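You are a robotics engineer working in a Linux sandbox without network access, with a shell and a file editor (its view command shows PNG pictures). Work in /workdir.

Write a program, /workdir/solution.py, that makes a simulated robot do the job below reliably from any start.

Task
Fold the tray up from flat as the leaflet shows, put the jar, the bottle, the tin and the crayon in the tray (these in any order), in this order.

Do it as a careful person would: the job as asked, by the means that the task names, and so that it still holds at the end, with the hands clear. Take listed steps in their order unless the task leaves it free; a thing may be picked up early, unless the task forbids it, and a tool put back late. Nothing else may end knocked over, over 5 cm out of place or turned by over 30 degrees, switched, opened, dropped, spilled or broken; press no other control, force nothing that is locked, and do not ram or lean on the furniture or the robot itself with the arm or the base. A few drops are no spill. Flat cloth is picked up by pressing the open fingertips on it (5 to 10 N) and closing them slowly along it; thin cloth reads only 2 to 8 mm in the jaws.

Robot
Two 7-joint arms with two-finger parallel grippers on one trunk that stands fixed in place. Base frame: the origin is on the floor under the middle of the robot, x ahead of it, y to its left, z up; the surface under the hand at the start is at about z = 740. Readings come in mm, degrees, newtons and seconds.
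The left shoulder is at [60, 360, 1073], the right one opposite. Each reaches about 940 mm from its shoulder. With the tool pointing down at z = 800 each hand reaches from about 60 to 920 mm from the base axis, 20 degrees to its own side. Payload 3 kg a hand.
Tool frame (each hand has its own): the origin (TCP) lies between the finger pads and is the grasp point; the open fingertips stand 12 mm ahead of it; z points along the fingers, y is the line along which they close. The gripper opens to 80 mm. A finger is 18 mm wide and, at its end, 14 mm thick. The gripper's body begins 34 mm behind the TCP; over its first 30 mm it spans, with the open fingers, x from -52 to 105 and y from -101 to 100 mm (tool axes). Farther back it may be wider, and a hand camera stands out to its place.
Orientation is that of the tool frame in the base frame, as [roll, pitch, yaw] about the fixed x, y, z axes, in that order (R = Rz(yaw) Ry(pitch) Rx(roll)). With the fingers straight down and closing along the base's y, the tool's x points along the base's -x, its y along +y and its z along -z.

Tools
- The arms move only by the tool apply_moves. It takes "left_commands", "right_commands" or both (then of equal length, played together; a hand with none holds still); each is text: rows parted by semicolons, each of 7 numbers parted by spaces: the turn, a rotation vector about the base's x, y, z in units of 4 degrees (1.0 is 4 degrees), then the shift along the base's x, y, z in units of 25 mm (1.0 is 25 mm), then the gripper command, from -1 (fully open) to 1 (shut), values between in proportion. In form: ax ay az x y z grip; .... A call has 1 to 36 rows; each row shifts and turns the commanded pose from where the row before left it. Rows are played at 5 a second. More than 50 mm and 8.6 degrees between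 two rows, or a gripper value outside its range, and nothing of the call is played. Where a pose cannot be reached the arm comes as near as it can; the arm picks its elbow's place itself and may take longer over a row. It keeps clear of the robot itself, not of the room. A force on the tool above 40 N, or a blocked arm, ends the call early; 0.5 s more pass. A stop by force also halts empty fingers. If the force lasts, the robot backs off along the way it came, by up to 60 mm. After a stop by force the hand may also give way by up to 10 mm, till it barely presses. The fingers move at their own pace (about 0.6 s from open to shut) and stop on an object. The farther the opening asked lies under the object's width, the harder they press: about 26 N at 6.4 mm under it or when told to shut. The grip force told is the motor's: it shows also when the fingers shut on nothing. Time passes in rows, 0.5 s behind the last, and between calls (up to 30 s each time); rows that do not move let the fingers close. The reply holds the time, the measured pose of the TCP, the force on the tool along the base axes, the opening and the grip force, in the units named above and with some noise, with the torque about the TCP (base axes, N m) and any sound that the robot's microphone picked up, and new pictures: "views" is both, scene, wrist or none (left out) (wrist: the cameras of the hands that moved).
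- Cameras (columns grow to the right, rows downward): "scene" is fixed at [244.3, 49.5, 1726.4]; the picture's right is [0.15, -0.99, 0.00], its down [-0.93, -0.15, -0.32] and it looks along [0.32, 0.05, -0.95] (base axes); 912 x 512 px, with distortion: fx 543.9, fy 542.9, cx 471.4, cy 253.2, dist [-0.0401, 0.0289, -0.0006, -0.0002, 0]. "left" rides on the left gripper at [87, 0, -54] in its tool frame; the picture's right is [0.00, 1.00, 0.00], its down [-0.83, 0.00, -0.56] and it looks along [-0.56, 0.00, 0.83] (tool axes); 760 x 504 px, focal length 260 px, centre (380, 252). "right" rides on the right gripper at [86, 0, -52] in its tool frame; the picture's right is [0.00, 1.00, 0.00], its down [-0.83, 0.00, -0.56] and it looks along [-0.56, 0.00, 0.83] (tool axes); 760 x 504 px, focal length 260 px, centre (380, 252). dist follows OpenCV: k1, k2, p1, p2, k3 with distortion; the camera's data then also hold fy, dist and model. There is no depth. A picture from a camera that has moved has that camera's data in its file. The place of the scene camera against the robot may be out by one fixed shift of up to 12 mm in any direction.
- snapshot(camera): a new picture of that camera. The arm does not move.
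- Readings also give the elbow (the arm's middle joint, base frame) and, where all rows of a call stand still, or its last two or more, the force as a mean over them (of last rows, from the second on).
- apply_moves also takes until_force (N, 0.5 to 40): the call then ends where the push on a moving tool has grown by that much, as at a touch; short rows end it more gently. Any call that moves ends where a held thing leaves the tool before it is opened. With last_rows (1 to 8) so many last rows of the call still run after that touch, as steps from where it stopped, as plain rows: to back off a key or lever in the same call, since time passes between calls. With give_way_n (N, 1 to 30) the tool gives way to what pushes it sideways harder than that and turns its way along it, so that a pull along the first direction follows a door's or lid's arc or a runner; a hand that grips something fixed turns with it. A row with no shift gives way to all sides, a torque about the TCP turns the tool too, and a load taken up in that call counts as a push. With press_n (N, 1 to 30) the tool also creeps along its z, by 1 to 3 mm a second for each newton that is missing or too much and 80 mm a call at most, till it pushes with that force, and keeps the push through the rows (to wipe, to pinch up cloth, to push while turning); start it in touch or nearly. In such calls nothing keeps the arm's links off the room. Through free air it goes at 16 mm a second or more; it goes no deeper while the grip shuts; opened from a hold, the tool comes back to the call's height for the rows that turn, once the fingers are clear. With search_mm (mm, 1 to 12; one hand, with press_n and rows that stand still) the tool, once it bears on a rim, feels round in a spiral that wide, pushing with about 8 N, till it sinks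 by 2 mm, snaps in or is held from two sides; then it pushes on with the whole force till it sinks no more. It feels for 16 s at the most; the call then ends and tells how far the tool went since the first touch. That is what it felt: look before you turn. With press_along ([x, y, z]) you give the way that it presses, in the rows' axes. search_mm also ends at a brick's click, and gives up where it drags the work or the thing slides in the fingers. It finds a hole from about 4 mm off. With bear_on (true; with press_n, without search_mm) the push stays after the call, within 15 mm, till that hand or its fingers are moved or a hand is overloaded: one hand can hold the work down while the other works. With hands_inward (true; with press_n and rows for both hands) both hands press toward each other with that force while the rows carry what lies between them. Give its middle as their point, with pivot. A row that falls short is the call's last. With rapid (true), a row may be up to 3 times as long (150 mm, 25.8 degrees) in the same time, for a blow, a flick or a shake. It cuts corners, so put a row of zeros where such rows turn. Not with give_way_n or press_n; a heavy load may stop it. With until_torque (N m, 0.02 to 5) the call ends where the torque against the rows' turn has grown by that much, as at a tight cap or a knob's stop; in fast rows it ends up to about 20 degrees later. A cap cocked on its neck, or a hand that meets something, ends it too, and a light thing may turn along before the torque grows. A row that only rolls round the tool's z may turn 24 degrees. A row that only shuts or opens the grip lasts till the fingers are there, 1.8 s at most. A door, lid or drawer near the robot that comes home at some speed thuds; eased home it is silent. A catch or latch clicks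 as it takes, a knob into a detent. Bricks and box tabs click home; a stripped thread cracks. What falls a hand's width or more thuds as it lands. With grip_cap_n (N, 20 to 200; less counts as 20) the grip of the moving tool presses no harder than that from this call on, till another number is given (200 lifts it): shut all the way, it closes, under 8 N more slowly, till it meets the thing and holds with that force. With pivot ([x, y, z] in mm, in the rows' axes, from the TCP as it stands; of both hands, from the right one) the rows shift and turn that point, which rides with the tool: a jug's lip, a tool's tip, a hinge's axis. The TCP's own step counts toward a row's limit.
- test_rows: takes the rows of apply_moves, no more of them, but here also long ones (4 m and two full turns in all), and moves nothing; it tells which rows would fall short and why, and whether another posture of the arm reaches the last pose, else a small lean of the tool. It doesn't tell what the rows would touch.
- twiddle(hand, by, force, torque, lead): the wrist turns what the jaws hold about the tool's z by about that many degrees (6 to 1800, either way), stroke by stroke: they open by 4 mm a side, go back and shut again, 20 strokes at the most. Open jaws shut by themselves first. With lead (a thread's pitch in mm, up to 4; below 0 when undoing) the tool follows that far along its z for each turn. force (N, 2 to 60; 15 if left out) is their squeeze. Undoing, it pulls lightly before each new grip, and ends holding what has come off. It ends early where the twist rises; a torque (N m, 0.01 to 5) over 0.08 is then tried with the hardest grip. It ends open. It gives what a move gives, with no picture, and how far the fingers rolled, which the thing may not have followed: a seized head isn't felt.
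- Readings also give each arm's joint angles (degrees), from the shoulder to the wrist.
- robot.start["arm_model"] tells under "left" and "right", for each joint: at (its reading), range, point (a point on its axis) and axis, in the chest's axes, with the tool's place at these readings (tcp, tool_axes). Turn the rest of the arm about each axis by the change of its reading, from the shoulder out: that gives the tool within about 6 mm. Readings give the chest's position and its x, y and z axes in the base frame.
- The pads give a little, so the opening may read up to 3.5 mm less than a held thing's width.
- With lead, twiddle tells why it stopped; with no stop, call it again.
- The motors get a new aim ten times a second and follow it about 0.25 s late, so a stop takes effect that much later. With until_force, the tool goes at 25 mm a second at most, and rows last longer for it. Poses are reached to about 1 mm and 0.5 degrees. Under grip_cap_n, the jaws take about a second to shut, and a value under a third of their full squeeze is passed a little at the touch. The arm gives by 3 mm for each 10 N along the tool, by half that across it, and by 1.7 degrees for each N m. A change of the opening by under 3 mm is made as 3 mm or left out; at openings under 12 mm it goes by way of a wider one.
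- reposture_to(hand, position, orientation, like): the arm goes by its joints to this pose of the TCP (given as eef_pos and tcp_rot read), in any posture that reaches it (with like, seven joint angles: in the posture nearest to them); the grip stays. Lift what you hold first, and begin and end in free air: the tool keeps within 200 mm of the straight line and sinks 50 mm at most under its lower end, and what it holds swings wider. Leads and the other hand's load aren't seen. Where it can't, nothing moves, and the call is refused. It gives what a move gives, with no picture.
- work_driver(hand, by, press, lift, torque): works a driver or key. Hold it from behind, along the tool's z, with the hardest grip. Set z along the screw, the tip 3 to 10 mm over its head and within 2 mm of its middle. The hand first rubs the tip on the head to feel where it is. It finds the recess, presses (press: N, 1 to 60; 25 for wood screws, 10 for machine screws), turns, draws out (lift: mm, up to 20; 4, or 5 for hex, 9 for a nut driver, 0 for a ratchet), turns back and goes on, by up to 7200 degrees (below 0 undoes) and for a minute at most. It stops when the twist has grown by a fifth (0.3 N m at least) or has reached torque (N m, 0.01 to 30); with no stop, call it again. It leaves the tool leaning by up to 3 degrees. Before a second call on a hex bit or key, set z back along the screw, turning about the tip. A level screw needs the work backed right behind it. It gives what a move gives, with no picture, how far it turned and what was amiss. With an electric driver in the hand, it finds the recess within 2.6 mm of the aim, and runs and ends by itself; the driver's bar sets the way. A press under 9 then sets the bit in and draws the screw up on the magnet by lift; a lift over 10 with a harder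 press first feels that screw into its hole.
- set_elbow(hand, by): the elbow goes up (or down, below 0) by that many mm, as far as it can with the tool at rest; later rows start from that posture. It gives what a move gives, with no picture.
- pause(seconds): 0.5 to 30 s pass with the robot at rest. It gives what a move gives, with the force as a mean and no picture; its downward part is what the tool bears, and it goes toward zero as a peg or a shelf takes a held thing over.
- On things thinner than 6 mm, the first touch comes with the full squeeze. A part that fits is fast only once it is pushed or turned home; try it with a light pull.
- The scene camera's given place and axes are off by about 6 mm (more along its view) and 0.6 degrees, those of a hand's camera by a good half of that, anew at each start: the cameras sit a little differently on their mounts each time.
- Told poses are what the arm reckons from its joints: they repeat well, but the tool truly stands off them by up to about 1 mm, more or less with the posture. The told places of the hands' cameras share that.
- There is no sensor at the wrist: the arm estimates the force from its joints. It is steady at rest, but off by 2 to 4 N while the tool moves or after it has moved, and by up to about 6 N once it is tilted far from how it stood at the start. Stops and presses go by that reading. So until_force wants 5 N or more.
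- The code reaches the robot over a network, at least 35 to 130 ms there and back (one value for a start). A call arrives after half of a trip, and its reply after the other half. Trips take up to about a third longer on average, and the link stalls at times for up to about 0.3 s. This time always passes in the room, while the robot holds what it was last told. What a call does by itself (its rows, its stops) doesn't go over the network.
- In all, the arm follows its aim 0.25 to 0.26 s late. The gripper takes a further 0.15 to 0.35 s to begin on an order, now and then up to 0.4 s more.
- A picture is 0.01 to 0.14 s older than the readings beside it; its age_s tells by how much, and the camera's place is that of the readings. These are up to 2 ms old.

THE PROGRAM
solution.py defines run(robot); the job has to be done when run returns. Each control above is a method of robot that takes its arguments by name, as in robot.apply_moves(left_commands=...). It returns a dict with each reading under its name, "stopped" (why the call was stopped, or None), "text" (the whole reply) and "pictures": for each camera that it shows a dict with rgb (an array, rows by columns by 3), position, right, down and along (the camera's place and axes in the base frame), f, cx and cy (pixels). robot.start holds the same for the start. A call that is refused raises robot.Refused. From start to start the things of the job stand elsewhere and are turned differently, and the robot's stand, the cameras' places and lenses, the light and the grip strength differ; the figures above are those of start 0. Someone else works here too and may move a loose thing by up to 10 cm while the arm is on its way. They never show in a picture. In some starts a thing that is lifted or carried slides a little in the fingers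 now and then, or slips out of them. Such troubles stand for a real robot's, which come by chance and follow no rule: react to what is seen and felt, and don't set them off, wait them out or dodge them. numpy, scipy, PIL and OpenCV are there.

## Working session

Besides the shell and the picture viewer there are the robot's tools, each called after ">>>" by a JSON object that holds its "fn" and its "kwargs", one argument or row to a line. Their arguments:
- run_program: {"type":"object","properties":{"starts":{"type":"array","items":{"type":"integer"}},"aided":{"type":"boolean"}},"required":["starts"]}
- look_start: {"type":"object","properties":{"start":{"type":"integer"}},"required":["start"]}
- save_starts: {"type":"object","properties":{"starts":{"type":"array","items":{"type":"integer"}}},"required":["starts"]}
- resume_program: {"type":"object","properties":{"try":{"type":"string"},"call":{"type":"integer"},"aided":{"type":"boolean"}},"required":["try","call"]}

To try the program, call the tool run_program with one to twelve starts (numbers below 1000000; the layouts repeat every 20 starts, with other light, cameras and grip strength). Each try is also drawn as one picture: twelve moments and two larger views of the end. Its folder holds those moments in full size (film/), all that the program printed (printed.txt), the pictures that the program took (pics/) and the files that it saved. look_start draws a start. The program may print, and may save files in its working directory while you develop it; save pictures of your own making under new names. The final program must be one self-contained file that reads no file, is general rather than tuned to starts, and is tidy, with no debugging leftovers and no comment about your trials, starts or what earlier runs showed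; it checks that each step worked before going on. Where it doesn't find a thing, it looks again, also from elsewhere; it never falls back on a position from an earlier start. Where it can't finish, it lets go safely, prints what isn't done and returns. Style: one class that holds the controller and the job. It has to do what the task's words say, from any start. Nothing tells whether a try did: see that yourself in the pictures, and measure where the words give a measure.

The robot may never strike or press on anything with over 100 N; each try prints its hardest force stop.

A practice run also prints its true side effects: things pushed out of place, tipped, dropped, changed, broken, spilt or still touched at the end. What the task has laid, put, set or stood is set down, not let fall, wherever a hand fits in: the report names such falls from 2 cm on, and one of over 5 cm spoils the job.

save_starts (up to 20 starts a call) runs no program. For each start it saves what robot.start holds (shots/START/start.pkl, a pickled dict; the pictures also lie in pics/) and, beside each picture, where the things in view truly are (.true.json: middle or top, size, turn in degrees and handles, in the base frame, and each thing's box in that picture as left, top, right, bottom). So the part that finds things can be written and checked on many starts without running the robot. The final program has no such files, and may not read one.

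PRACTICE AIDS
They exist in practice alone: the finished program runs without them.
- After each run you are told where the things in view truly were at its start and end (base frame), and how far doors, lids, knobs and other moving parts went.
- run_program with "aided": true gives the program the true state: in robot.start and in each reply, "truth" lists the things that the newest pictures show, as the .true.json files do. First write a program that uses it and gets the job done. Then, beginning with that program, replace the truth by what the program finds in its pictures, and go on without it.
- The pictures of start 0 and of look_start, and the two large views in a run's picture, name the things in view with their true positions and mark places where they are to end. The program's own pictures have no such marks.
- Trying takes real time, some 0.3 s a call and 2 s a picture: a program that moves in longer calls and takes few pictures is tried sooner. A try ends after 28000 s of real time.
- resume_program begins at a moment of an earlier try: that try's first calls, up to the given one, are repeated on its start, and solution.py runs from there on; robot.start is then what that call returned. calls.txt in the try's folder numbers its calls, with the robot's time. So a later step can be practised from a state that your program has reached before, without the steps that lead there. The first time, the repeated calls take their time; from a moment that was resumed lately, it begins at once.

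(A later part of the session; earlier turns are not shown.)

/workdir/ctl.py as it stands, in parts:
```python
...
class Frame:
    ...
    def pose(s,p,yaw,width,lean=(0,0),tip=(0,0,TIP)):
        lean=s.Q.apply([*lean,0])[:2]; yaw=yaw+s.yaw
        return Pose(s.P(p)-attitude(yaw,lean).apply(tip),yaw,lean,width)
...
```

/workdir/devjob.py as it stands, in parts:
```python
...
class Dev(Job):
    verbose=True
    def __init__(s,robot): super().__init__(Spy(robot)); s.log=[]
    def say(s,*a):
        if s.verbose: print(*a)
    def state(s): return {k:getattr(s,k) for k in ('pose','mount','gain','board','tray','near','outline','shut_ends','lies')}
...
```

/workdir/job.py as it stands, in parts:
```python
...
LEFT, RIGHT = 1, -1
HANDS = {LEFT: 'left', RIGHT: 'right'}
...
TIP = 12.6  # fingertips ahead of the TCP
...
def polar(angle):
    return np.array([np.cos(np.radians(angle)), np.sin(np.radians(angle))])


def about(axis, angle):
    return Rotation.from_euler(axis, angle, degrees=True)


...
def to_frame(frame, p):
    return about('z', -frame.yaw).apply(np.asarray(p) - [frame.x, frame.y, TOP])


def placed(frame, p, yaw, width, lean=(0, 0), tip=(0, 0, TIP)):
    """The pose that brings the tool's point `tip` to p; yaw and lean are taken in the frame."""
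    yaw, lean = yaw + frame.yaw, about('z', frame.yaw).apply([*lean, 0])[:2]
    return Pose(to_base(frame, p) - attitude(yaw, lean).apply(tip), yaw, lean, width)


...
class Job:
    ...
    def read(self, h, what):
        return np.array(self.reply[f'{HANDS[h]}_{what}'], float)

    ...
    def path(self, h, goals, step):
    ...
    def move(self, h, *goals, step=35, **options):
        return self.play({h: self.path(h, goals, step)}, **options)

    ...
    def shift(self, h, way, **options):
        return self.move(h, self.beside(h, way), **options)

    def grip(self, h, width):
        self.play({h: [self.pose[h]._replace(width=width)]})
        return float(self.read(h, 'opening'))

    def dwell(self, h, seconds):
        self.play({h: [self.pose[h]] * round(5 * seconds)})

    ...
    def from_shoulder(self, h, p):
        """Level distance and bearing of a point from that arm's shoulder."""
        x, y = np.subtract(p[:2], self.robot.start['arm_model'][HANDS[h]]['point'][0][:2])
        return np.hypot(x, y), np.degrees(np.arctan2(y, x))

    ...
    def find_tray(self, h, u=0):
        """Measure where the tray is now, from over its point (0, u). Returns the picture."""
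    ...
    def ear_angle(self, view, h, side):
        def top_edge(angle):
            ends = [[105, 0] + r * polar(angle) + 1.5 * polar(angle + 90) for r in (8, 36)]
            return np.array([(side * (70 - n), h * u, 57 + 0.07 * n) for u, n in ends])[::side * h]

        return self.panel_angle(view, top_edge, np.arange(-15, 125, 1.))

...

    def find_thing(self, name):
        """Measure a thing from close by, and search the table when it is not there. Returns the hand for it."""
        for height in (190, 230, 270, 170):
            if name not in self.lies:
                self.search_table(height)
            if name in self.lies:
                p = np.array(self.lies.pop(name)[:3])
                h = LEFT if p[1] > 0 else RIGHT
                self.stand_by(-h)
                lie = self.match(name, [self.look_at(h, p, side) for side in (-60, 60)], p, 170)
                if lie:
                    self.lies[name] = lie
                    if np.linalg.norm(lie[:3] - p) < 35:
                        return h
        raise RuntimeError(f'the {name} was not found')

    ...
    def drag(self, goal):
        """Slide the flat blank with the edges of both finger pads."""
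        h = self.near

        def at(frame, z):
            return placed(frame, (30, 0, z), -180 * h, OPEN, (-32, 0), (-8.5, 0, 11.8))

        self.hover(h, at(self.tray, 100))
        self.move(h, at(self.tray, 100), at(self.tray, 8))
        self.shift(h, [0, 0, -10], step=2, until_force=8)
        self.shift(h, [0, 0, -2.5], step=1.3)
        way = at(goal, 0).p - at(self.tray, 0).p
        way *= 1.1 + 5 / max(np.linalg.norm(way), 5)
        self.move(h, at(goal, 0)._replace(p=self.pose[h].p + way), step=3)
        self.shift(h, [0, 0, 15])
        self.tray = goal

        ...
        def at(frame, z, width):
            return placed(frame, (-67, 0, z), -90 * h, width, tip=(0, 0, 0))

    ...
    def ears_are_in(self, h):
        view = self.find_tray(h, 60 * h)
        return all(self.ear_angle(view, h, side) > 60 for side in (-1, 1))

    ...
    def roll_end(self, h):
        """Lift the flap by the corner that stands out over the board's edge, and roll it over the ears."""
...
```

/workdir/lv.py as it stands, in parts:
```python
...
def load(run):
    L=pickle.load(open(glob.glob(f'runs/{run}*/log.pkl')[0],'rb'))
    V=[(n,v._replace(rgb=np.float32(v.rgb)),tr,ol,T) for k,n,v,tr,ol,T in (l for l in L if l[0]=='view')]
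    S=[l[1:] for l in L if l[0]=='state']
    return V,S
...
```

View /workdir/tmp/m.jpg

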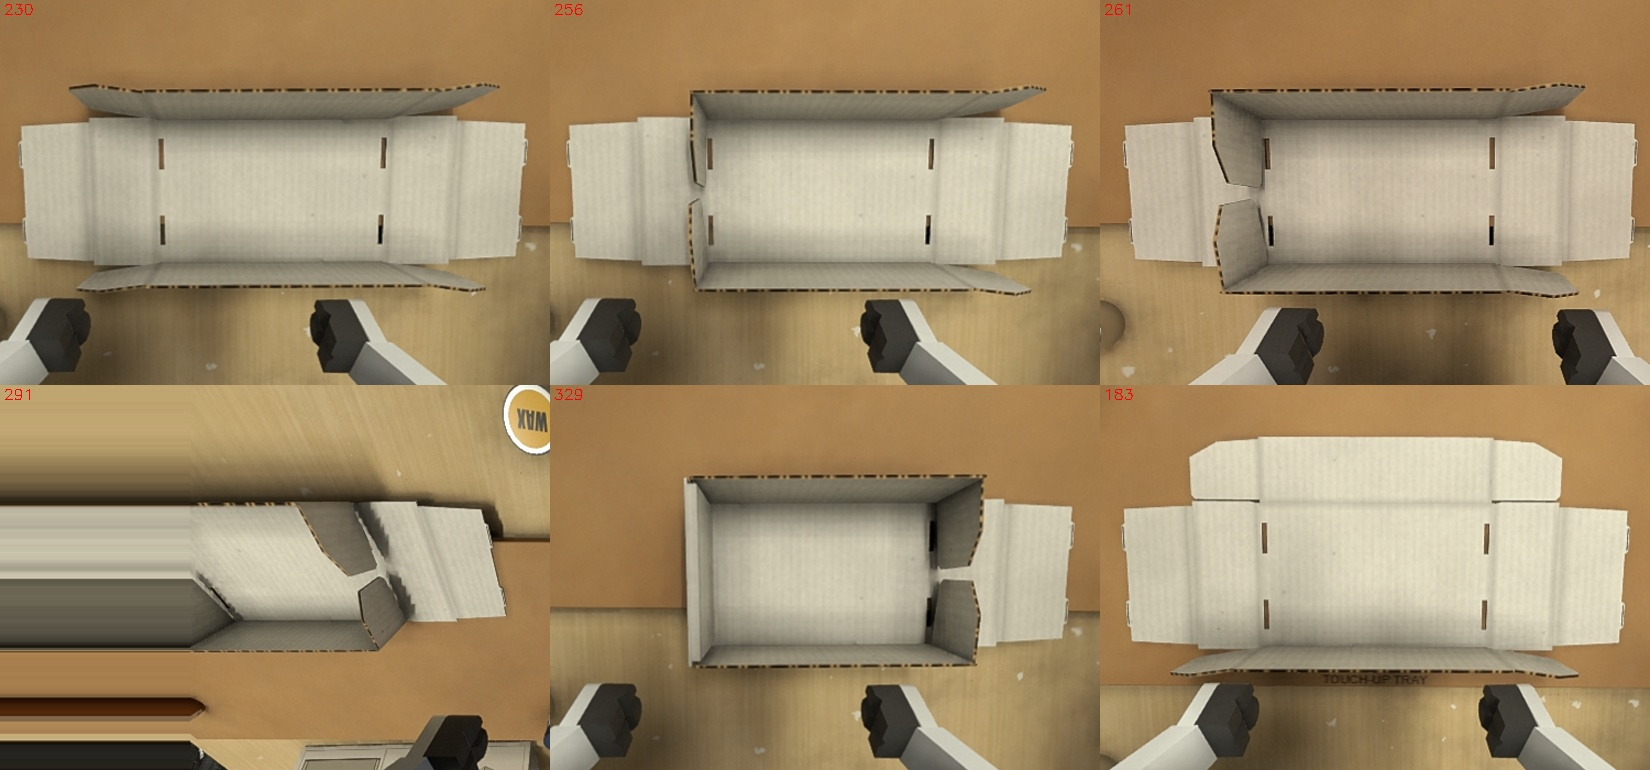

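```bash
cd /workdir && grep -A3 "drawing" runs/039_start0/printed.txt | cut -c1-80; python3 - <<'E'
s=open('job.py').read()
s=s.replace("self.find_tray(h, 60 * h)","self.find_tray(h, 80 * h)")
s=s.replace("np.arange(-15, 125, 1.)","np.arange(-20, 106, 1.)").replace("self.ear_angle(view, h, side) > 60","65 < self.ear_angle(view, h, side) < 100")
s=s.replace("""        way = at(goal, 0).p - at(self.tray, 0).p
        way *= 1.1 + 5 / max(np.linalg.norm(way), 5)
""","""        way = 1.35 * (at(goal, 0).p - at(self.tray, 0).p)  # the card lags behind the pads
""")
open('job.py','w').write(s)
s=open('devjob.py').read()
s=s.replace("""        if s.verbose: print(*a)""","""        print(*a,file=s.file,flush=True)""").replace("s.log=[]","s.log=[]; s.file=open('log.txt','w'); job.print=lambda *a:(print(f'#{s.robot.n}',*a),s.say('!!',f'#{s.robot.n}',*a))")
s=s.replace("    def find_thing(","    def ear_angle(s,*a): r=super().ear_angle(*a); s.say('   ear',r); return r\n    def find_thing(")
open('devjob.py','w').write(s)
E
cat > solution.py <<'E'
import sys; sys.path.insert(0,'/workdir')
from devjob import *
def run(robot): Dev(robot).run()
E
```

```text
#88 t127 drawing the blank to the edge
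  tray v-25 u-1 y-0.1 q0.97 err -1 -1 -0.0 
  tray v-60 u0 y-0.2 q0.97 err -1 -0 0.1 
#105 t160 folding the first long wall
```

>>> {"fn": "run_program", "kwargs": {
  "starts": [2,7,13,9,8],
  "aided": true
}}

```text
start 2: the program ran to its end; ended at 660 s after 336 calls; force stops 0; side effects: none; picture: runs/040_start2/film.png
truly, at the start (base frame, mm): tray middle [595.0, 75.0, 759.0], turned -90.0 degrees; jar middle [742.0, 308.0, 784.0], turned 155.0 degrees; tray inside top [599.0, 75.0, 761.0], turned -90.0 degrees; bottle middle [751.0, -200.0, 784.0], turned -33.0 degrees; tin middle [550.0, 406.0, 770.0], turned -21.0 degrees; crayon middle [535.0, -281.0, 765.0], turned 82.0 degrees; tray left inner wall middle [596.0, 277.0, 759.0], turned to -0.0 degrees (shut 90.0, open 0.0); tray left wall top middle [596.0, 245.0, 759.0], turned to -0.0 degrees (shut 90.0, open 0.0); tray left outer wall middle [596.0, 213.0, 759.0], turned to 0.0 degrees (shut 90.0, open 0.0); tray left front ear middle [501.0, 210.0, 759.0], turned to 0.0 degrees (shut 90.0, open 0.0); tray left back ear middle [690.0, 209.0, 759.0], turned to 0.0 degrees (shut 90.0, open 0.0); tray right inner wall middle [595.0, -127.0, 759.0], turned to -0.0 degrees (shut 90.0, open 0.0); tray right wall top middle [595.0, -95.0, 759.0], turned to -0.0 degrees (shut 90.0, open 0.0); tray right front ear middle [501.0, -59.0, 759.0], turned to 0.0 degrees (shut 90.0, open 0.0); tray right outer wall middle [595.0, -62.0, 759.0], turned to 0.0 degrees (shut 90.0, open 0.0); tray front wall middle [500.0, 75.0, 759.0], turned to -0.0 degrees (shut 90.0, open 0.0)
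truly, at the end (base frame, mm): tray middle [483.0, 76.0, 759.0], turned 91.0 degrees; jar middle [742.0, 308.0, 784.0], turned 155.0 degrees; tray inside top [479.0, 76.0, 761.0], turned 91.0 degrees; bottle middle [751.0, -200.0, 784.0], turned -33.0 degrees; tin middle [612.0, 391.0, 770.0], turned -21.0 degrees; crayon middle [534.0, -296.0, 760.0], turned 90.0 degrees; tray left wall top middle [484.0, -29.0, 819.0], turned to 69.6 degrees (shut 90.0, open 0.0); tray right wall top middle [482.0, 182.0, 818.0], turned to 89.9 degrees (shut 90.0, open 0.0); tray right outer wall middle [482.0, 185.0, 789.0], turned to 89.5 degrees (shut 90.0, open 0.0); tray left outer wall middle [484.0, -32.0, 789.0], turned to 89.8 degrees (shut 90.0, open 0.0); tray left back ear middle [446.0, -29.0, 788.0], turned to 89.6 degrees (shut 90.0, open 0.0); tray left inner wall middle [484.0, -25.0, 791.0], turned to 109.0 degrees (shut 90.0, open 0.0); tray right inner wall middle [482.0, 178.0, 789.0], turned to 89.4 degrees (shut 90.0, open 0.0); tray right front ear middle [519.0, 182.0, 788.0], turned to 89.6 degrees (shut 90.0, open 0.0); tray left front ear middle [521.0, -28.0, 788.0], turned to 89.6 degrees (shut 90.0, open 0.0); tray back wall middle [415.0, 76.0, 789.0], turned to 87.8 degrees (shut 90.0, open 0.0)
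truly, parts that move: tray left inner wall turns from 90 (shut) to 0 (open) degrees: -0 at the start, -0 to 109.4 on the way, 109 at the end; tray left wall top turns from 90 (shut) to 0 (open) degrees: -0 at the start, -0 to 99.7 on the way, 69.6 at the end; tray left outer wall turns from 90 (shut) to 0 (open) degrees: 0 at the start, 0 to 90.4 on the way, 89.8 at the end; tray left front ear turns from 90 (shut) to 0 (open) degrees: 0 at the start, -21.7 to 147 on the way, 89.6 at the end; tray left back ear turns from 90 (shut) to 0 (open) degrees: 0 at the start, -23.1 to 146.1 on the way, 89.6 at the end; tray right inner wall turns from 90 (shut) to 0 (open) degrees: -0 at the start, -0 to 110.1 on the way, 89.4 at the end; tray right wall top turns from 90 (shut) to 0 (open) degrees: -0 at the start, -0 to 90 on the way, 89.9 at the end; tray right front ear turns from 90 (shut) to 0 (open) degrees: 0 at the start, -21.7 to 150.7 on the way, 89.6 at the end
#306 While closing the right end: the tray was not found
#321 While closing the right end: the tray was not found
#336 While closing the right end: the tray was not found
#336 Stopped, as closing the right end did not succeed. Not done: folding the tray, putting the crayon in the tray, putting the tin in the tray, putting the bottle in the tray, putting the jar in the tray.
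#336 t660 end

start 7: the program ran to its end; ended at 868 s after 471 calls; force stops 0; side effects: none; picture: runs/040_start7/film.png
truly, at the start (base frame, mm): tray middle [694.0, 94.0, 759.0], turned -92.0 degrees; jar middle [789.0, 493.0, 761.0], turned 177.0 degrees; tray inside top [698.0, 93.0, 761.0], turned -92.0 degrees; bottle middle [795.0, -237.0, 784.0], turned -102.0 degrees; tin middle [636.0, 420.0, 770.0], turned 26.0 degrees; crayon middle [570.0, -268.0, 749.0], turned 173.0 degrees; tray left front ear middle [604.0, 231.0, 759.0], turned to 0.0 degrees (shut 90.0, open 0.0); tray front wall middle [598.0, 97.0, 759.0], turned to -0.0 degrees (shut 90.0, open 0.0); tray left wall top middle [699.0, 263.0, 759.0], turned to -0.0 degrees (shut 90.0, open 0.0); tray left outer wall middle [698.0, 231.0, 759.0], turned to 0.0 degrees (shut 90.0, open 0.0); tray left inner wall middle [700.0, 295.0, 759.0], turned to -0.0 degrees (shut 90.0, open 0.0); tray right inner wall middle [687.0, -108.0, 759.0], turned to -0.0 degrees (shut 90.0, open 0.0); tray right front ear middle [595.0, -38.0, 759.0], turned to 0.0 degrees (shut 90.0, open 0.0); tray right wall top middle [688.0, -76.0, 759.0], turned to -0.0 degrees (shut 90.0, open 0.0); tray right outer wall middle [689.0, -44.0, 759.0], turned to 0.0 degrees (shut 90.0, open 0.0); touch-up tray board middle [719.0, 93.0, 749.0], turned -92.0 degrees
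truly, at the end (base frame, mm): tray middle [623.0, 97.0, 759.0], turned 88.0 degrees; jar middle [656.0, 132.0, 783.0], turned 90.0 degrees; tray inside top [619.0, 97.0, 761.0], turned 88.0 degrees; bottle middle [654.0, 54.0, 787.0], turned -119.0 degrees; tin middle [597.0, 134.0, 773.0], turned 28.0 degrees; crayon middle [603.0, 45.0, 770.0], turned -92.0 degrees; tray right wall top middle [626.0, 202.0, 818.0], turned to 89.7 degrees (shut 90.0, open 0.0); tray left wall top middle [620.0, -8.0, 818.0], turned to 90.4 degrees (shut 90.0, open 0.0); tray right outer wall middle [626.0, 205.0, 789.0], turned to 89.5 degrees (shut 90.0, open 0.0); tray left outer wall middle [620.0, -12.0, 789.0], turned to 89.5 degrees (shut 90.0, open 0.0); tray right inner wall middle [626.0, 198.0, 789.0], turned to 89.6 degrees (shut 90.0, open 0.0); tray left inner wall middle [620.0, -5.0, 789.0], turned to 88.9 degrees (shut 90.0, open 0.0); tray right front ear middle [663.0, 201.0, 787.0], turned to 89.6 degrees (shut 90.0, open 0.0); tray back wall middle [557.0, 99.0, 789.0], turned to 90.1 degrees (shut 90.0, open 0.0); tray front wall middle [690.0, 95.0, 789.0], turned to 89.6 degrees (shut 90.0, open 0.0)
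truly, parts that move: tray left front ear turns from 90 (shut) to 0 (open) degrees: 0 at the start, -22.4 to 147.3 on the way, 89.6 at the end; tray front wall turns from 90 (shut) to 0 (open) degrees: -0 at the start, -0 to 144.3 on the way, 89.6 at the end; tray left wall top turns from 90 (shut) to 0 (open) degrees: -0 at the start, -0 to 99.8 on the way, 90.4 at the end; tray left outer wall turns from 90 (shut) to 0 (open) degrees: 0 at the start, 0 to 90.4 on the way, 89.5 at the end; tray left inner wall turns from 90 (shut) to 0 (open) degrees: -0 at the start, -0 to 109 on the way, 88.9 at the end; tray right inner wall turns from 90 (shut) to 0 (open) degrees: -0 at the start, -0 to 110.5 on the way, 89.6 at the end; tray right front ear turns from 90 (shut) to 0 (open) degrees: 0 at the start, -22.4 to 149.4 on the way, 89.6 at the end; tray right wall top turns from 90 (shut) to 0 (open) degrees: -0 at the start, -0 to 90.6 on the way, 89.7 at the end
#471 The tray is folded and holds all four things.
#471 t868 end

start 13: the program ran to its end; ended at 1032 s after 616 calls; force stops 0; side effects: none; picture: runs/040_start13/film.png
truly, at the start (base frame, mm): tray middle [603.0, 132.0, 759.0], turned -91.0 degrees; jar middle [678.0, 395.0, 784.0], turned -171.0 degrees; tray inside top [607.0, 132.0, 761.0], turned -91.0 degrees; bottle middle [636.0, -212.0, 784.0], turned 142.0 degrees; tin middle [494.0, 496.0, 764.0], turned 81.0 degrees; crayon middle [463.0, -98.0, 767.0], turned 13.0 degrees; tray right front ear middle [506.0, 0.0, 759.0], turned to 0.0 degrees (shut 90.0, open 0.0); tray right wall top middle [599.0, -37.0, 759.0], turned to -0.0 degrees (shut 90.0, open 0.0); tray right inner wall middle [599.0, -69.0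, 759.0], turned to -0.0 degrees (shut 90.0, open 0.0); tray right outer wall middle [600.0, -5.0, 759.0], turned to 0.0 degrees (shut 90.0, open 0.0); tray front wall middle [507.0, 134.0, 759.0], turned to -0.0 degrees (shut 90.0, open 0.0); tray left inner wall middle [607.0, 334.0, 759.0], turned to -0.0 degrees (shut 90.0, open 0.0); tray right back ear middle [694.0, -4.0, 759.0], turned to 0.0 degrees (shut 90.0, open 0.0); tray left wall top middle [606.0, 302.0, 759.0], turned to -0.0 degrees (shut 90.0, open 0.0); tray left front ear middle [511.0, 269.0, 759.0], turned to 0.0 degrees (shut 90.0, open 0.0); tray left outer wall middle [606.0, 270.0, 759.0], turned to 0.0 degrees (shut 90.0, open 0.0)
truly, at the end (base frame, mm): tray middle [534.0, 135.0, 759.0], turned 89.0 degrees; jar middle [679.0, 395.0, 784.0], turned -171.0 degrees; tray inside top [530.0, 135.0, 761.0], turned 89.0 degrees; bottle middle [565.0, 92.0, 787.0], turned 126.0 degrees; tin middle [507.0, 169.0, 773.0], turned 3.0 degrees; crayon middle [512.0, 82.0, 770.0], turned 89.0 degrees; tray right wall top middle [536.0, 240.0, 817.0], turned to 90.6 degrees (shut 90.0, open 0.0); tray left wall top middle [532.0, 30.0, 818.0], turned to 89.7 degrees (shut 90.0, open 0.0); tray right outer wall middle [536.0, 244.0, 789.0], turned to 89.5 degrees (shut 90.0, open 0.0); tray left outer wall middle [532.0, 27.0, 789.0], turned to 89.5 degrees (shut 90.0, open 0.0); tray right inner wall middle [536.0, 237.0, 789.0], turned to 88.7 degrees (shut 90.0, open 0.0); tray left inner wall middle [532.0, 34.0, 789.0], turned to 89.6 degrees (shut 90.0, open 0.0); tray right front ear middle [573.0, 240.0, 788.0], turned to 89.6 degrees (shut 90.0, open 0.0); tray back wall middle [468.0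, 136.0, 789.0], turned to 90.5 degrees (shut 90.0, open 0.0); tray front wall middle [601.0, 134.0, 789.0], turned to 89.5 degrees (shut 90.0, open 0.0)
truly, parts that move: tray right front ear turns from 90 (shut) to 0 (open) degrees: 0 at the start, -21.6 to 145.9 on the way, 89.6 at the end; tray right wall top turns from 90 (shut) to 0 (open) degrees: -0 at the start, -0 to 90.7 on the way, 90.6 at the end; tray right inner wall turns from 90 (shut) to 0 (open) degrees: -0 at the start, -0 to 109.6 on the way, 88.7 at the end; tray right outer wall turns from 90 (shut) to 0 (open) degrees: 0 at the start, 0 to 90.1 on the way, 89.5 at the end; tray front wall turns from 90 (shut) to 0 (open) degrees: -0 at the start, -0 to 144 on the way, 89.5 at the end; tray left inner wall turns from 90 (shut) to 0 (open) degrees: -0 at the start, -0 to 108.7 on the way, 89.6 at the end; tray right back ear turns from 90 (shut) to 0 (open) degrees: 0 at the start, -22.4 to 150.5 on the way, 89.6 at the end; tray left wall top turns from 90 (shut) to 0 (open) degrees: -0 at the start, -0 to 99.8 on the way, 89.7 at the end
#424 While putting the tin in the tray: stopped in row 3 (left hand): the held thing left the tool; the commanded pose is now the measured one
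#511 While putting the jar in the tray: the jar is no longer where it was
#527 While putting the jar in the tray: the jar is no longer where it was
#543 While putting the jar in the tray: the jar is no longer where it was
#561 While putting the jar in the tray: the hand met something on its way to the jar
#578 While putting the jar in the tray: the jar is no longer where it was
#594 While putting the jar in the tray: the jar is no longer where it was
#610 While putting the jar in the tray: the jar is no longer where it was
#616 Stopped, as putting the jar in the tray did not succeed. Not done: putting the jar in the tray.
#616 t1032 end

start 9: the program ran to its end; ended at 571 s after 297 calls; force stops 1, the hardest at 40 N; side effects: none; picture: runs/040_start9/film.png
truly, at the start (base frame, mm): tray middle [702.0, 162.0, 759.0], turned -89.0 degrees; jar middle [783.0, 499.0, 784.0], turned -2.0 degrees; tray inside top [706.0, 162.0, 761.0], turned -89.0 degrees; bottle middle [862.0, -167.0, 784.0], turned 102.0 degrees; tin middle [582.0, 453.0, 770.0], turned 39.0 degrees; crayon middle [637.0, -177.0, 767.0], turned 82.0 degrees; tray left front ear middle [605.0, 294.0, 759.0], turned to 0.0 degrees (shut 90.0, open 0.0); tray left wall top middle [699.0, 332.0, 759.0], turned to 0.0 degrees (shut 90.0, open 0.0); tray left inner wall middle [698.0, 363.0, 759.0], turned to 0.0 degrees (shut 90.0, open 0.0); tray left outer wall middle [700.0, 299.0, 759.0], turned to 0.0 degrees (shut 90.0, open 0.0); tray front wall middle [607.0, 160.0, 759.0], turned to 0.0 degrees (shut 90.0, open 0.0); tray right front ear middle [611.0, 25.0, 759.0], turned to 0.0 degrees (shut 90.0, open 0.0); tray right inner wall middle [707.0, -40.0,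 759.0], turned to 0.0 degrees (shut 90.0, open 0.0); tray right wall top middle [706.0, -8.0, 759.0], turned to 0.0 degrees (shut 90.0, open 0.0); tray left back ear middle [794.0, 298.0, 759.0], turned to 0.0 degrees (shut 90.0, open 0.0); tray right outer wall middle [705.0, 24.0, 759.0], turned to 0.0 degrees (shut 90.0, open 0.0)
truly, at the end (base frame, mm): tray middle [589.0, 156.0, 759.0], turned 91.0 degrees; jar middle [783.0, 499.0, 784.0], turned -2.0 degrees; tray inside top [585.0, 156.0, 761.0], turned 91.0 degrees; bottle middle [862.0, -167.0, 784.0], turned 102.0 degrees; tin middle [712.0, 451.0, 770.0], turned 25.0 degrees; crayon middle [637.0, -177.0, 767.0], turned 82.0 degrees; tray left inner wall middle [594.0, -46.0, 760.0], turned to 0.0 degrees (shut 90.0, open 0.0); tray left wall top middle [594.0, -14.0, 760.0], turned to 0.0 degrees (shut 90.0, open 0.0); tray right wall top middle [587.0, 261.0, 819.0], turned to 69.7 degrees (shut 90.0, open 0.0); tray left back ear middle [553.0, 48.0, 790.0], turned to 86.2 degrees (shut 90.0, open 0.0); tray left outer wall middle [593.0, 19.0, 760.0], turned to 0.2 degrees (shut 90.0, open 0.0); tray right outer wall middle [587.0, 264.0, 789.0], turned to 89.8 degrees (shut 90.0, open 0.0); tray left front ear middle [631.0, 51.0, 789.0], turned to 87.8 degrees (shut 90.0, open 0.0); tray right inner wall middle [587.0, 257.0, 791.0], turned to 108.8 degrees (shut 90.0, open 0.0); tray right front ear middle [625.0, 262.0, 789.0], turned to 89.6 degrees (shut 90.0, open 0.0); tray back wall middle [520.0, 154.0, 789.0], turned to 85.0 degrees (shut 90.0, open 0.0)
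truly, parts that move: tray left front ear turns from 90 (shut) to 0 (open) degrees: 0 at the start, -23.1 to 149.5 on the way, 87.8 at the end; tray left wall top turns from 90 (shut) to 0 (open) degrees: 0 at the start, 0 to 0 on the way, 0 at the end; tray left inner wall turns from 90 (shut) to 0 (open) degrees: 0 at the start, 0 to 0 on the way, 0 at the end; tray left outer wall turns from 90 (shut) to 0 (open) degrees: 0 at the start, 0 to 0.4 on the way, 0.2 at the end; tray front wall turns from 90 (shut) to 0 (open) degrees: 0 at the start, 0 to 144.6 on the way, 86 at the end; tray right front ear turns from 90 (shut) to 0 (open) degrees: 0 at the start, -23.1 to 150.8 on the way, 89.6 at the end; tray right inner wall turns from 90 (shut) to 0 (open) degrees: 0 at the start, 0 to 110.4 on the way, 108.8 at the end; tray right wall top turns from 90 (shut) to 0 (open) degrees: 0 at the start, 0 to 88.6 on the way, 69.7 at the end
#248 While closing the left end: stopped in row 1 (left hand): the force on the tool passed its limit at 40 N (the readings are from after the stop); the commanded pose is now the measured one
#267 While closing the left end: the tray was not found
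#282 While closing the left end: the tray was not found
#297 While closing the left end: the tray was not found
#297 Stopped, as closing the left end did not succeed. Not done: folding the tray, putting the crayon in the tray, putting the tin in the tray, putting the bottle in the tray, putting the jar in the tray.
#297 t571 end

start 8: the program ran to its end; ended at 618 s after 330 calls; force stops 0; side effects: none; picture: runs/040_start8/film.png
truly, at the start (base frame, mm): tray middle [693.0, -69.0, 759.0], turned -93.0 degrees; jar middle [862.0, 153.0, 784.0], turned -31.0 degrees; tray inside top [697.0, -69.0, 761.0], turned -93.0 degrees; bottle middle [832.0, -359.0, 784.0], turned -79.0 degrees; tin middle [592.0, 158.0, 770.0], turned 131.0 degrees; crayon middle [563.0, -378.0, 767.0], turned -175.0 degrees; tray left front ear middle [605.0, 70.0, 759.0], turned to 0.0 degrees (shut 90.0, open 0.0); tray left inner wall middle [703.0, 132.0, 759.0], turned to 0.0 degrees (shut 90.0, open 0.0); tray left wall top middle [701.0, 100.0, 759.0], turned to 0.0 degrees (shut 90.0, open 0.0); tray left outer wall middle [700.0, 68.0, 759.0], turned to 0.0 degrees (shut 90.0, open 0.0); tray right inner wall middle [684.0, -271.0, 759.0], turned to 0.0 degrees (shut 90.0, open 0.0); tray right wall top middle [685.0, -239.0, 759.0], turned to 0.0 degrees (shut 90.0, open 0.0); tray right front ear middle [593.0, -199.0, 759.0], turned to 0.0 degrees (shut 90.0, open 0.0); tray front wall middle [598.0, -65.0, 759.0], turned to 0.0 degrees (shut 90.0, open 0.0); tray right outer wall middle [687.0, -207.0, 759.0], turned to 0.0 degrees (shut 90.0, open 0.0); tray right back ear middle [781.0, -208.0, 759.0], turned to 0.0 degrees (shut 90.0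, open 0.0)
truly, at the end (base frame, mm): tray middle [581.0, -74.0, 759.0], turned 87.0 degrees; jar middle [862.0, 153.0, 784.0], turned -31.0 degrees; tray inside top [577.0, -74.0, 761.0], turned 87.0 degrees; bottle middle [832.0, -359.0, 784.0], turned -79.0 degrees; tin middle [723.0, 219.0, 770.0], turned 143.0 degrees; crayon middle [691.0, -386.0, 767.0], turned 177.0 degrees; tray left inner wall middle [569.0, -276.0, 762.0], turned to 1.2 degrees (shut 90.0, open 0.0); tray right wall top middle [589.0, 69.0, 809.0], turned to 39.5 degrees (shut 90.0, open 0.0); tray left wall top middle [571.0, -244.0, 760.0], turned to 1.3 degrees (shut 90.0, open 0.0); tray right inner wall middle [587.0, 43.0, 822.0], turned to 67.3 degrees (shut 90.0, open 0.0); tray left back ear middle [535.0, -180.0, 790.0], turned to 84.4 degrees (shut 90.0, open 0.0); tray left outer wall middle [573.0, -212.0, 760.0], turned to 0.8 degrees (shut 90.0, open 0.0); tray right outer wall middle [588.0, 52.0, 782.0], turned to 51.7 degrees (shut 90.0, open 0.0); tray left front ear middle [614.0, -183.0, 789.0], turned to 87.3 degrees (shut 90.0, open 0.0); tray right back ear middle [547.0, 34.0, 790.0], turned to 86.9 degrees (shut 90.0, open 0.0); tray right front ear middle [626.0, 29.0, 789.0], turned to 87.8 degrees (shut 90.0, open 0.0)
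truly, parts that move: tray left front ear turns from 90 (shut) to 0 (open) degrees: 0 at the start, -21.2 to 149.6 on the way, 87.3 at the end; tray left inner wall turns from 90 (shut) to 0 (open) degrees: 0 at the start, 0 to 1.2 on the way, 1.2 at the end; tray left wall top turns from 90 (shut) to 0 (open) degrees: 0 at the start, 0 to 1.4 on the way, 1.3 at the end; tray left outer wall turns from 90 (shut) to 0 (open) degrees: 0 at the start, 0 to 7.1 on the way, 0.8 at the end; tray right inner wall turns from 90 (shut) to 0 (open) degrees: 0 at the start, -0.1 to 120 on the way, 67.3 at the end; tray right wall top turns from 90 (shut) to 0 (open) degrees: 0 at the start, 0 to 69.8 on the way, 39.5 at the end; tray right front ear turns from 90 (shut) to 0 (open) degrees: 0 at the start, -21.2 to 148.8 on the way, 87.8 at the end; tray front wall turns from 90 (shut) to 0 (open) degrees: 0 at the start, 0 to 143.9 on the way, 85.7 at the end
#300 While closing the left end: the tray was not found
#315 While closing the left end: the tray was not found
#330 While closing the left end: the tray was not found
#330 Stopped, as closing the left end did not succeed. Not done: folding the tray, putting the crayon in the tray, putting the tin in the tray, putting the bottle in the tray, putting the jar in the tray.
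#330 t618 end
```

```bash
cd /workdir && for s in 2 9 8; do echo == $s; sed -n '/closing the left end$/,$p' runs/040_start$s/log.txt | grep -v "^!!" | head -8 | cut -c1-140; done; echo == 13;  sed -n '/putting the tin in the tray$/,$p' runs/040_start13/log.txt | grep -v "  tray" | head -32| cut -c1-140; echo; sed -n 238,250p runs/040_start9/calls.txt | cut -c1-200
```

```text
== 2
#221 t439 closing the left end
  tray v-139 u-0 y0.4 q1.00 err -0 -0 -0.0 F=85 B=84 LF=87 LB=86 RF=88 RB=86
   clicks 2
  tray v-138 u-1 y0.5 q1.00 err 0 -0 -0.2 F=88 B=88 LF=86 LB=85 RF=90 RB=90 Ro=90 Rt=90 Ri=89
#256 t509 closing the right end
  tray v-139 u0 y0.7 q1.00 err -0 1 0.0 F=88 B=88 LF=86 LB=85 RF=90 RB=90 Ro=90 Rt=90 Ri=89
   clicks 0
  tray v-139 u0 y0.7 q0.04 RETRY RETRY err -1 0 0.0 F=88 B=88 LF=90 LB=90 RF=90 RB=90 Lo=90 Lt=70 Li=109 Ro=90 Rt=90 Ri=89
== 9
#221 t426 closing the left end
  tray v-139 u-3 y0.2 q1.00 err 0 -1 -0.0 F=86 B=83 LF=88 LB=87 RF=89 RB=87
  tray v-139 u-3 y0.2 q0.50 RETRY RETRY err -1 0 -0.0 F=86 B=85 LF=88 LB=86 RF=90 RB=90 Ro=90 Rt=70 Ri=109
== 8
#252 t468 closing the left end
  tray v-139 u-5 y-0.6 q0.79 err 0 -5 -0.2 F=86 B=82 LF=88 LB=85 RF=88 RB=87
   clicks 0
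  tray v-139 u-5 y-0.6 q0.50 RETRY RETRY err -2 5 -0.2 F=86 B=84 LF=87 LB=84 RF=88 RB=87 Lt=1 Li=1 Ro=52 Rt=40 Ri=67
== 13
#404 t732 putting the tin in the tray
  tin v130 u316 z12 h0 t0 q0.62 err [-0.6 -0.2  0. ]
   grasp yaw0 lean[-0. -0.] slant0 span50
!! #424 While putting the tin in the tray: stopped in row 3 (left hand): the held thing left the tool; the commanded pose is now the measure
   down left38.1 o0.0
  tin v125 u349 z12 h0 t0 q0.57 err [-0.1  0.2  0. ]
   grasp yaw15 lean[-0. -0.] slant0 span50
   down left4.1 o49.0
#465 t824 putting the bottle in the tray
  bottle v14 u-344 z26 h0 t0 q0.46 err [-1.8 -1.4  0. ]
   grasp yaw15 lean[-0. -0.] slant0 span33
   down left0.0 o31.5
#496 t873 putting the jar in the tray
  jar v43 u265 z26 h0 t0 q0.47 err [-0.6 -0.4  0. ]
   grasp yaw0 lean[-0. -0.] slant0 span45
!! #511 While putting the jar in the tray: the jar is no longer where it was
  jar v59 u268 z22 h287 t90 q0.53 err [15.   3.1 -3.5]
   grasp yaw-73 lean[-0.  0.] slant0 span45
!! #527 While putting the jar in the tray: the jar is no longer where it was
  jar v43 u265 z26 h0 t0 q0.47 err [-1.4 -0.4  0. ]
   grasp yaw0 lean[-0. -0.] slant0 span45
!! #543 While putting the jar in the tray: the jar is no longer where it was
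  jar v59 u263 z22 h79 t90 q0.53 err [15.2 -2.3 -3.5]
   grasp yaw79 lean[-0. -0.] slant0 span45
!! #561 While putting the jar in the tray: the hand met something on its way to the jar
  jar v59 u269 z22 h289 t90 q0.53 err [14.1  3.5 -3.5]
   grasp yaw-71 lean[-0.  0.] slant0 span45
!! #578 While putting the jar in the tray: the jar is no longer where it was
  jar v42 u264 z26 h0 t0 q0.46 err [-2.5 -0.6  0. ]
   grasp yaw0 lean[-0. -0.] slant0 span45
!! #594 While putting the jar in the tray: the jar is no longer where it was
  jar v59 u269 z22 h288 t90 q0.53 err [14.4  3.3 -3.5]

238 463.9 s apply_moves
239 466.1 s apply_moves
240 467.3 s apply_moves
241 469.8 s apply_moves
242 471.4 s apply_moves
243 473.8 s apply_moves
244 476.4 s apply_moves
245 479.1 s apply_moves
246 481.7 s apply_moves
247 484.3 s apply_moves
248 485.4 s apply_moves
249 486.8 s apply_moves
250 488.1 s apply_moves
```

```bash
cd /workdir && cat >> devjob.py <<'E'

def restore(j,run,n):
    import glob
    L=pickle.load(open(glob.glob(f'/workdir/runs/{run}*/log.pkl')[0],'rb'))
    j.__dict__.update([l for l in L if l[0]=='state' and l[2]==n][0][3]); j.robot.n=n
def tabs(j,h,tag):
    j.robot.snapshot(camera='scene'); T=j.robot.new; out=''
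    n=['tray %s %s'%('right' if h==LEFT else 'left',k) for k in ('outer wall','wall top','inner wall')]
    if not all(k in T for k in n): j.robot.snapshot(camera=HANDS[h]); T={**T,**j.robot.new}
    if all(k in T for k in n):
        a=[T[k]['now'] for k in n]; out='%.1f %.1f %.1f'%tuple(a)+' tab u%.2f z%.2f'%tuple([108,1.5]+polar(np.cumsum(a))@[58,7,58.9])
    e=to_frame(j.tray,j.read(h,'eef_pos')); c=to_frame(j.tray,j.pose[h].p); F=about('z',-j.tray.yaw).apply(j.read(h,'wrist_force')-j.F0)
    print(f'{tag:6s} at {e[0]:.1f} {h*e[1]:.1f} {e[2]-TIP:.1f} cmd {c[0]:.1f} {h*c[1]:.1f} {c[2]-TIP:.1f} F {F[0]:.0f} {h*F[1]:.0f} {F[2]:.0f} o{j.read(h,"opening"):.1f} g{j.read(h,"grasp_force"):.0f} c{j.clicks}',out)
E
cat > solution.py <<'E'
import sys; sys.path.insert(0,'/workdir')
from devjob import *
class D(Dev):
    def latch(s,h):
        at=lambda u,z,w: placed(s.tray,(0,h*(110.5+u)/2,z),0,w)
        s.F0=s.read(h,'wrist_force'); t=lambda tag: tabs(s,h,tag)
        s.move(h,at(72,22,38.5),at(77,18,33.5),step=4); t('in')
        s.shift(-h,[0,0,12],step=4); s.clicks=0
        s.move(h,at(84,18,26.5),at(91,19,19.5),at(98,19.5,12.5),at(99,19.5,0)); t('pinch')
        s.grip(h,9); t('light')
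        outward=polar(s.from_shoulder(h,s.pose[h].p)[1])
        s.shift(h,[*-2*outward,-13],step=1.5); t('press')
        s.dwell(h,3); t('dwell')
        for w in (16,10,16,0,20):
            s.grip(h,w); s.dwell(h,1); t('w%d'%w)
            if s.clicks>=2: break
def run(robot):
    j=D(robot); y=round(robot.start['left_eef_pos'][1])
    run,n,h=('040_start9',221,LEFT) if y>480 else ('040_start2',256,RIGHT)
    restore(j,run,n); j.find_tray(h,80*h); j.roll_end(h)
E
```

```text
(no output)
```

>>> {"fn": "resume_program", "kwargs": {
  "try": "040_start9",
  "call": 221,
  "aided": true
}}

```text
start 9: the program ran to its end; ended at 480 s after 30 calls; force stops 0; side effects: touch up right roll is still touched; picture: runs/041_start9/film.png
truly, at the start (base frame, mm): tray middle [702.0, 162.0, 759.0], turned -89.0 degrees; jar middle [783.0, 499.0, 784.0], turned -2.0 degrees; tray inside top [706.0, 162.0, 761.0], turned -89.0 degrees; bottle middle [862.0, -167.0, 784.0], turned 102.0 degrees; tin middle [582.0, 453.0, 770.0], turned 39.0 degrees; crayon middle [637.0, -177.0, 767.0], turned 82.0 degrees; tray left front ear middle [605.0, 294.0, 759.0], turned to 0.0 degrees (shut 90.0, open 0.0); tray left wall top middle [699.0, 332.0, 759.0], turned to 0.0 degrees (shut 90.0, open 0.0); tray left inner wall middle [698.0, 363.0, 759.0], turned to 0.0 degrees (shut 90.0, open 0.0); tray left outer wall middle [700.0, 299.0, 759.0], turned to 0.0 degrees (shut 90.0, open 0.0); tray front wall middle [607.0, 160.0, 759.0], turned to 0.0 degrees (shut 90.0, open 0.0); tray right front ear middle [611.0, 25.0, 759.0], turned to 0.0 degrees (shut 90.0, open 0.0); tray right inner wall middle [707.0, -40.0, 759.0], turned to 0.0 degrees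 (shut 90.0, open 0.0); tray right wall top middle [706.0, -8.0, 759.0], turned to 0.0 degrees (shut 90.0, open 0.0); tray left back ear middle [794.0, 298.0, 759.0], turned to 0.0 degrees (shut 90.0, open 0.0); tray right outer wall middle [705.0, 24.0, 759.0], turned to 0.0 degrees (shut 90.0, open 0.0)
truly, at the end (base frame, mm): tray middle [589.0, 155.0, 759.0], turned 91.0 degrees; jar middle [783.0, 499.0, 784.0], turned -2.0 degrees; tray inside top [585.0, 155.0, 761.0], turned 91.0 degrees; bottle middle [862.0, -167.0, 784.0], turned 102.0 degrees; tin middle [712.0, 451.0, 770.0], turned 25.0 degrees; crayon middle [637.0, -177.0, 767.0], turned 82.0 degrees; tray right outer wall middle [587.0, 264.0, 789.0], turned to 89.5 degrees (shut 90.0, open 0.0); tray right inner wall middle [587.0, 257.0, 790.0], turned to 96.9 degrees (shut 90.0, open 0.0); tray right wall top middle [587.0, 261.0, 818.0], turned to 82.3 degrees (shut 90.0, open 0.0); tray right back ear middle [549.0, 260.0, 788.0], turned to 89.6 degrees (shut 90.0, open 0.0); tray right front ear middle [625.0, 261.0, 788.0], turned to 89.6 degrees (shut 90.0, open 0.0); tray left back ear middle [554.0, 48.0, 788.0], turned to 86.0 degrees (shut 90.0, open 0.0); tray left front ear middle [629.0, 50.0, 788.0], turned to 87.6 degrees (shut 90.0, open 0.0); tray left outer wall middle [592.0, 18.0, 760.0], turned to 0.1 degrees (shut 90.0, open 0.0); tray back wall middle [522.0, 154.0, 789.0], turned to 87.9 degrees (shut 90.0, open 0.0); tray front wall middle [657.0, 157.0, 789.0], turned to 87.9 degrees (shut 90.0, open 0.0)
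truly, parts that move: tray left front ear turns from 90 (shut) to 0 (open) degrees: 0 at the start, -23.1 to 149.5 on the way, 87.6 at the end; tray left wall top turns from 90 (shut) to 0 (open) degrees: 0 at the start, 0 to 0 on the way, -0 at the end; tray left inner wall turns from 90 (shut) to 0 (open) degrees: 0 at the start, 0 to 0 on the way, -0 at the end; tray left outer wall turns from 90 (shut) to 0 (open) degrees: 0 at the start, 0 to 0.3 on the way, 0.1 at the end; tray front wall turns from 90 (shut) to 0 (open) degrees: 0 at the start, 0 to 144.6 on the way, 87.9 at the end; tray right front ear turns from 90 (shut) to 0 (open) degrees: 0 at the start, -23.1 to 150.8 on the way, 89.6 at the end; tray right inner wall turns from 90 (shut) to 0 (open) degrees: 0 at the start, -0.1 to 109.4 on the way, 96.9 at the end; tray right wall top turns from 90 (shut) to 0 (open) degrees: 0 at the start, 0 to 86.6 on the way, 82.3 at the end
in     at -0.9 93.7 18.3 cmd 0.0 93.7 18.0 F -0 -2 -0 o33.7 g1 c0 88.4 86.6 65.8 tab u73.91 z8.67
pinch  at -0.6 104.7 19.6 cmd -0.0 104.8 19.5 F -1 -0 -3 o9.0 g40 c0 89.9 70.7 109.4 tab u101.50 z2.93
light  at -0.6 104.6 19.7 cmd -0.0 104.8 19.5 F -0 -0 -4 o9.4 g4 c0 89.9 71.1 109.0 tab u101.48 z2.88
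press  at -0.7 104.8 15.2 cmd -2.0 105.2 6.5 F -5 2 17 o9.5 g4 c2 89.6 81.7 98.6 tab u101.38 z1.66
dwell  at -0.5 104.7 15.1 cmd -2.0 105.2 6.5 F -5 1 16 o9.5 g4 c2 89.6 82.2 98.1 tab u101.37 z1.60
w16    at -0.6 104.3 15.3 cmd -2.0 105.2 6.5 F -1 -1 -2 o15.5 g0 c2 89.5 82.3 96.9 tab u100.24 z1.61
```

>>> {"fn": "resume_program", "kwargs": {
  "try": "040_start2",
  "call": 256,
  "aided": true
}}

```text
start 2: the program ran to its end; ended at 561 s after 30 calls; force stops 0; side effects: touch up left roll is still touched; picture: runs/042_start2/film.png
truly, at the start (base frame, mm): tray middle [595.0, 75.0, 759.0], turned -90.0 degrees; jar middle [742.0, 308.0, 784.0], turned 155.0 degrees; tray inside top [599.0, 75.0, 761.0], turned -90.0 degrees; bottle middle [751.0, -200.0, 784.0], turned -33.0 degrees; tin middle [550.0, 406.0, 770.0], turned -21.0 degrees; crayon middle [535.0, -281.0, 765.0], turned 82.0 degrees; tray left inner wall middle [596.0, 277.0, 759.0], turned to -0.0 degrees (shut 90.0, open 0.0); tray left wall top middle [596.0, 245.0, 759.0], turned to -0.0 degrees (shut 90.0, open 0.0); tray left outer wall middle [596.0, 213.0, 759.0], turned to 0.0 degrees (shut 90.0, open 0.0); tray left front ear middle [501.0, 210.0, 759.0], turned to 0.0 degrees (shut 90.0, open 0.0); tray left back ear middle [690.0, 209.0, 759.0], turned to 0.0 degrees (shut 90.0, open 0.0); tray right inner wall middle [595.0, -127.0, 759.0], turned to -0.0 degrees (shut 90.0, open 0.0); tray right wall top middle [595.0, -95.0, 759.0], turned to -0.0 degrees (shut 90.0, open 0.0); tray right front ear middle [501.0, -59.0, 759.0], turned to 0.0 degrees (shut 90.0, open 0.0); tray right outer wall middle [595.0, -62.0, 759.0], turned to 0.0 degrees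 (shut 90.0, open 0.0); tray front wall middle [500.0, 75.0, 759.0], turned to -0.0 degrees (shut 90.0, open 0.0)
truly, at the end (base frame, mm): tray middle [482.0, 77.0, 759.0], turned 91.0 degrees; jar middle [742.0, 308.0, 784.0], turned 155.0 degrees; tray inside top [478.0, 77.0, 761.0], turned 91.0 degrees; bottle middle [751.0, -200.0, 784.0], turned -33.0 degrees; tin middle [612.0, 391.0, 770.0], turned -21.0 degrees; crayon middle [534.0, -296.0, 760.0], turned 90.0 degrees; tray left outer wall middle [483.0, -31.0, 789.0], turned to 89.5 degrees (shut 90.0, open 0.0); tray left inner wall middle [483.0, -24.0, 789.0], turned to 93.1 degrees (shut 90.0, open 0.0); tray right inner wall middle [481.0, 179.0, 789.0], turned to 89.4 degrees (shut 90.0, open 0.0); tray left wall top middle [483.0, -28.0, 818.0], turned to 86.2 degrees (shut 90.0, open 0.0); tray left back ear middle [446.0, -28.0, 788.0], turned to 89.6 degrees (shut 90.0, open 0.0); tray left front ear middle [520.0, -28.0, 788.0], turned to 89.6 degrees (shut 90.0, open 0.0); tray right outer wall middle [481.0, 186.0, 789.0], turned to 89.5 degrees (shut 90.0, open 0.0); tray right wall top middle [481.0, 182.0, 818.0], turned to 89.9 degrees (shut 90.0, open 0.0); tray right back ear middle [444.0, 182.0, 788.0], turned to 89.6 degrees (shut 90.0, open 0.0); tray right front ear middle [518.0, 183.0, 788.0], turned to 89.6 degrees (shut 90.0, open 0.0)
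truly, parts that move: tray left inner wall turns from 90 (shut) to 0 (open) degrees: -0 at the start, -0 to 106.5 on the way, 93.1 at the end; tray left wall top turns from 90 (shut) to 0 (open) degrees: -0 at the start, -0 to 99.8 on the way, 86.2 at the end; tray left outer wall turns from 90 (shut) to 0 (open) degrees: 0 at the start, 0 to 90.4 on the way, 89.5 at the end; tray left front ear turns from 90 (shut) to 0 (open) degrees: 0 at the start, -21.7 to 147 on the way, 89.6 at the end; tray left back ear turns from 90 (shut) to 0 (open) degrees: 0 at the start, -23.1 to 146.1 on the way, 89.6 at the end; tray right inner wall turns from 90 (shut) to 0 (open) degrees: -0 at the start, -0 to 110.1 on the way, 89.4 at the end; tray right wall top turns from 90 (shut) to 0 (open) degrees: -0 at the start, -0 to 90 on the way, 89.9 at the end; tray right front ear turns from 90 (shut) to 0 (open) degrees: 0 at the start, -21.7 to 150.7 on the way, 89.6 at the end
in     at -0.7 93.2 18.4 cmd 0.0 93.7 18.0 F 1 -0 -2 o33.8 g1 c0 90.3 99.3 49.6 tab u70.64 z7.74
pinch  at 0.0 104.7 19.9 cmd -0.0 104.7 19.5 F 3 2 -3 o9.2 g32 c0 89.8 73.7 106.5 tab u101.49 z2.59
light  at -0.1 104.8 19.8 cmd -0.0 104.7 19.5 F 3 2 -3 o9.5 g4 c0 89.7 80.0 100.3 tab u101.42 z1.85
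press  at -0.2 104.2 14.3 cmd -1.6 106.0 6.5 F 1 5 15 o9.5 g5 c2 89.6 85.2 95.3 tab u101.54 z1.23
dwell  at -0.2 104.1 14.2 cmd -1.6 106.0 6.5 F 1 5 15 o9.5 g5 c2 89.6 86.1 94.4 tab u101.53 z1.12
w16    at -0.3 104.3 14.4 cmd -1.6 106.0 6.5 F 2 3 -3 o16.5 g0 c2 89.5 86.2 93.1 tab u100.29 z1.14
```

```bash
cd /workdir && cat > solution.py <<'E'
import sys; sys.path.insert(0,'/workdir')
from devjob import *
class D(Dev):
    def latch(s,h):
        at=lambda u,z,w: placed(s.tray,(0,h*(110.5+u)/2,z),0,w)
        s.F0=s.read(h,'wrist_force'); t=lambda tag: tabs(s,h,tag)
        s.move(h,at(72,22,38.5),at(77,18,33.5),step=4)
        s.shift(-h,[0,0,12],step=4); s.clicks=0
        s.move(h,at(84,18,26.5),at(91,19,19.5),at(98,19.5,12.5),at(99,19.5,0)); t('pinch')
        for w in (8.6,9,9.4,9.8):
            out=[]
            for _ in range(8):
                s.grip(h,0); o=s.grip(h,w); g=s.read(h,'grasp_force'); s.dwell(h,1.6)
                out.append('%.1f/%.0f>%.1f/%.0f'%(o,g,s.read(h,'opening'),s.read(h,'grasp_force')))
            print(w,*out); t('')
def run(robot):
    j=D(robot); run,n,h=('040_start9',221,LEFT)
    restore(j,run,n); j.find_tray(h,80*h); j.roll_end(h)
E
```

```text
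(no output)
```

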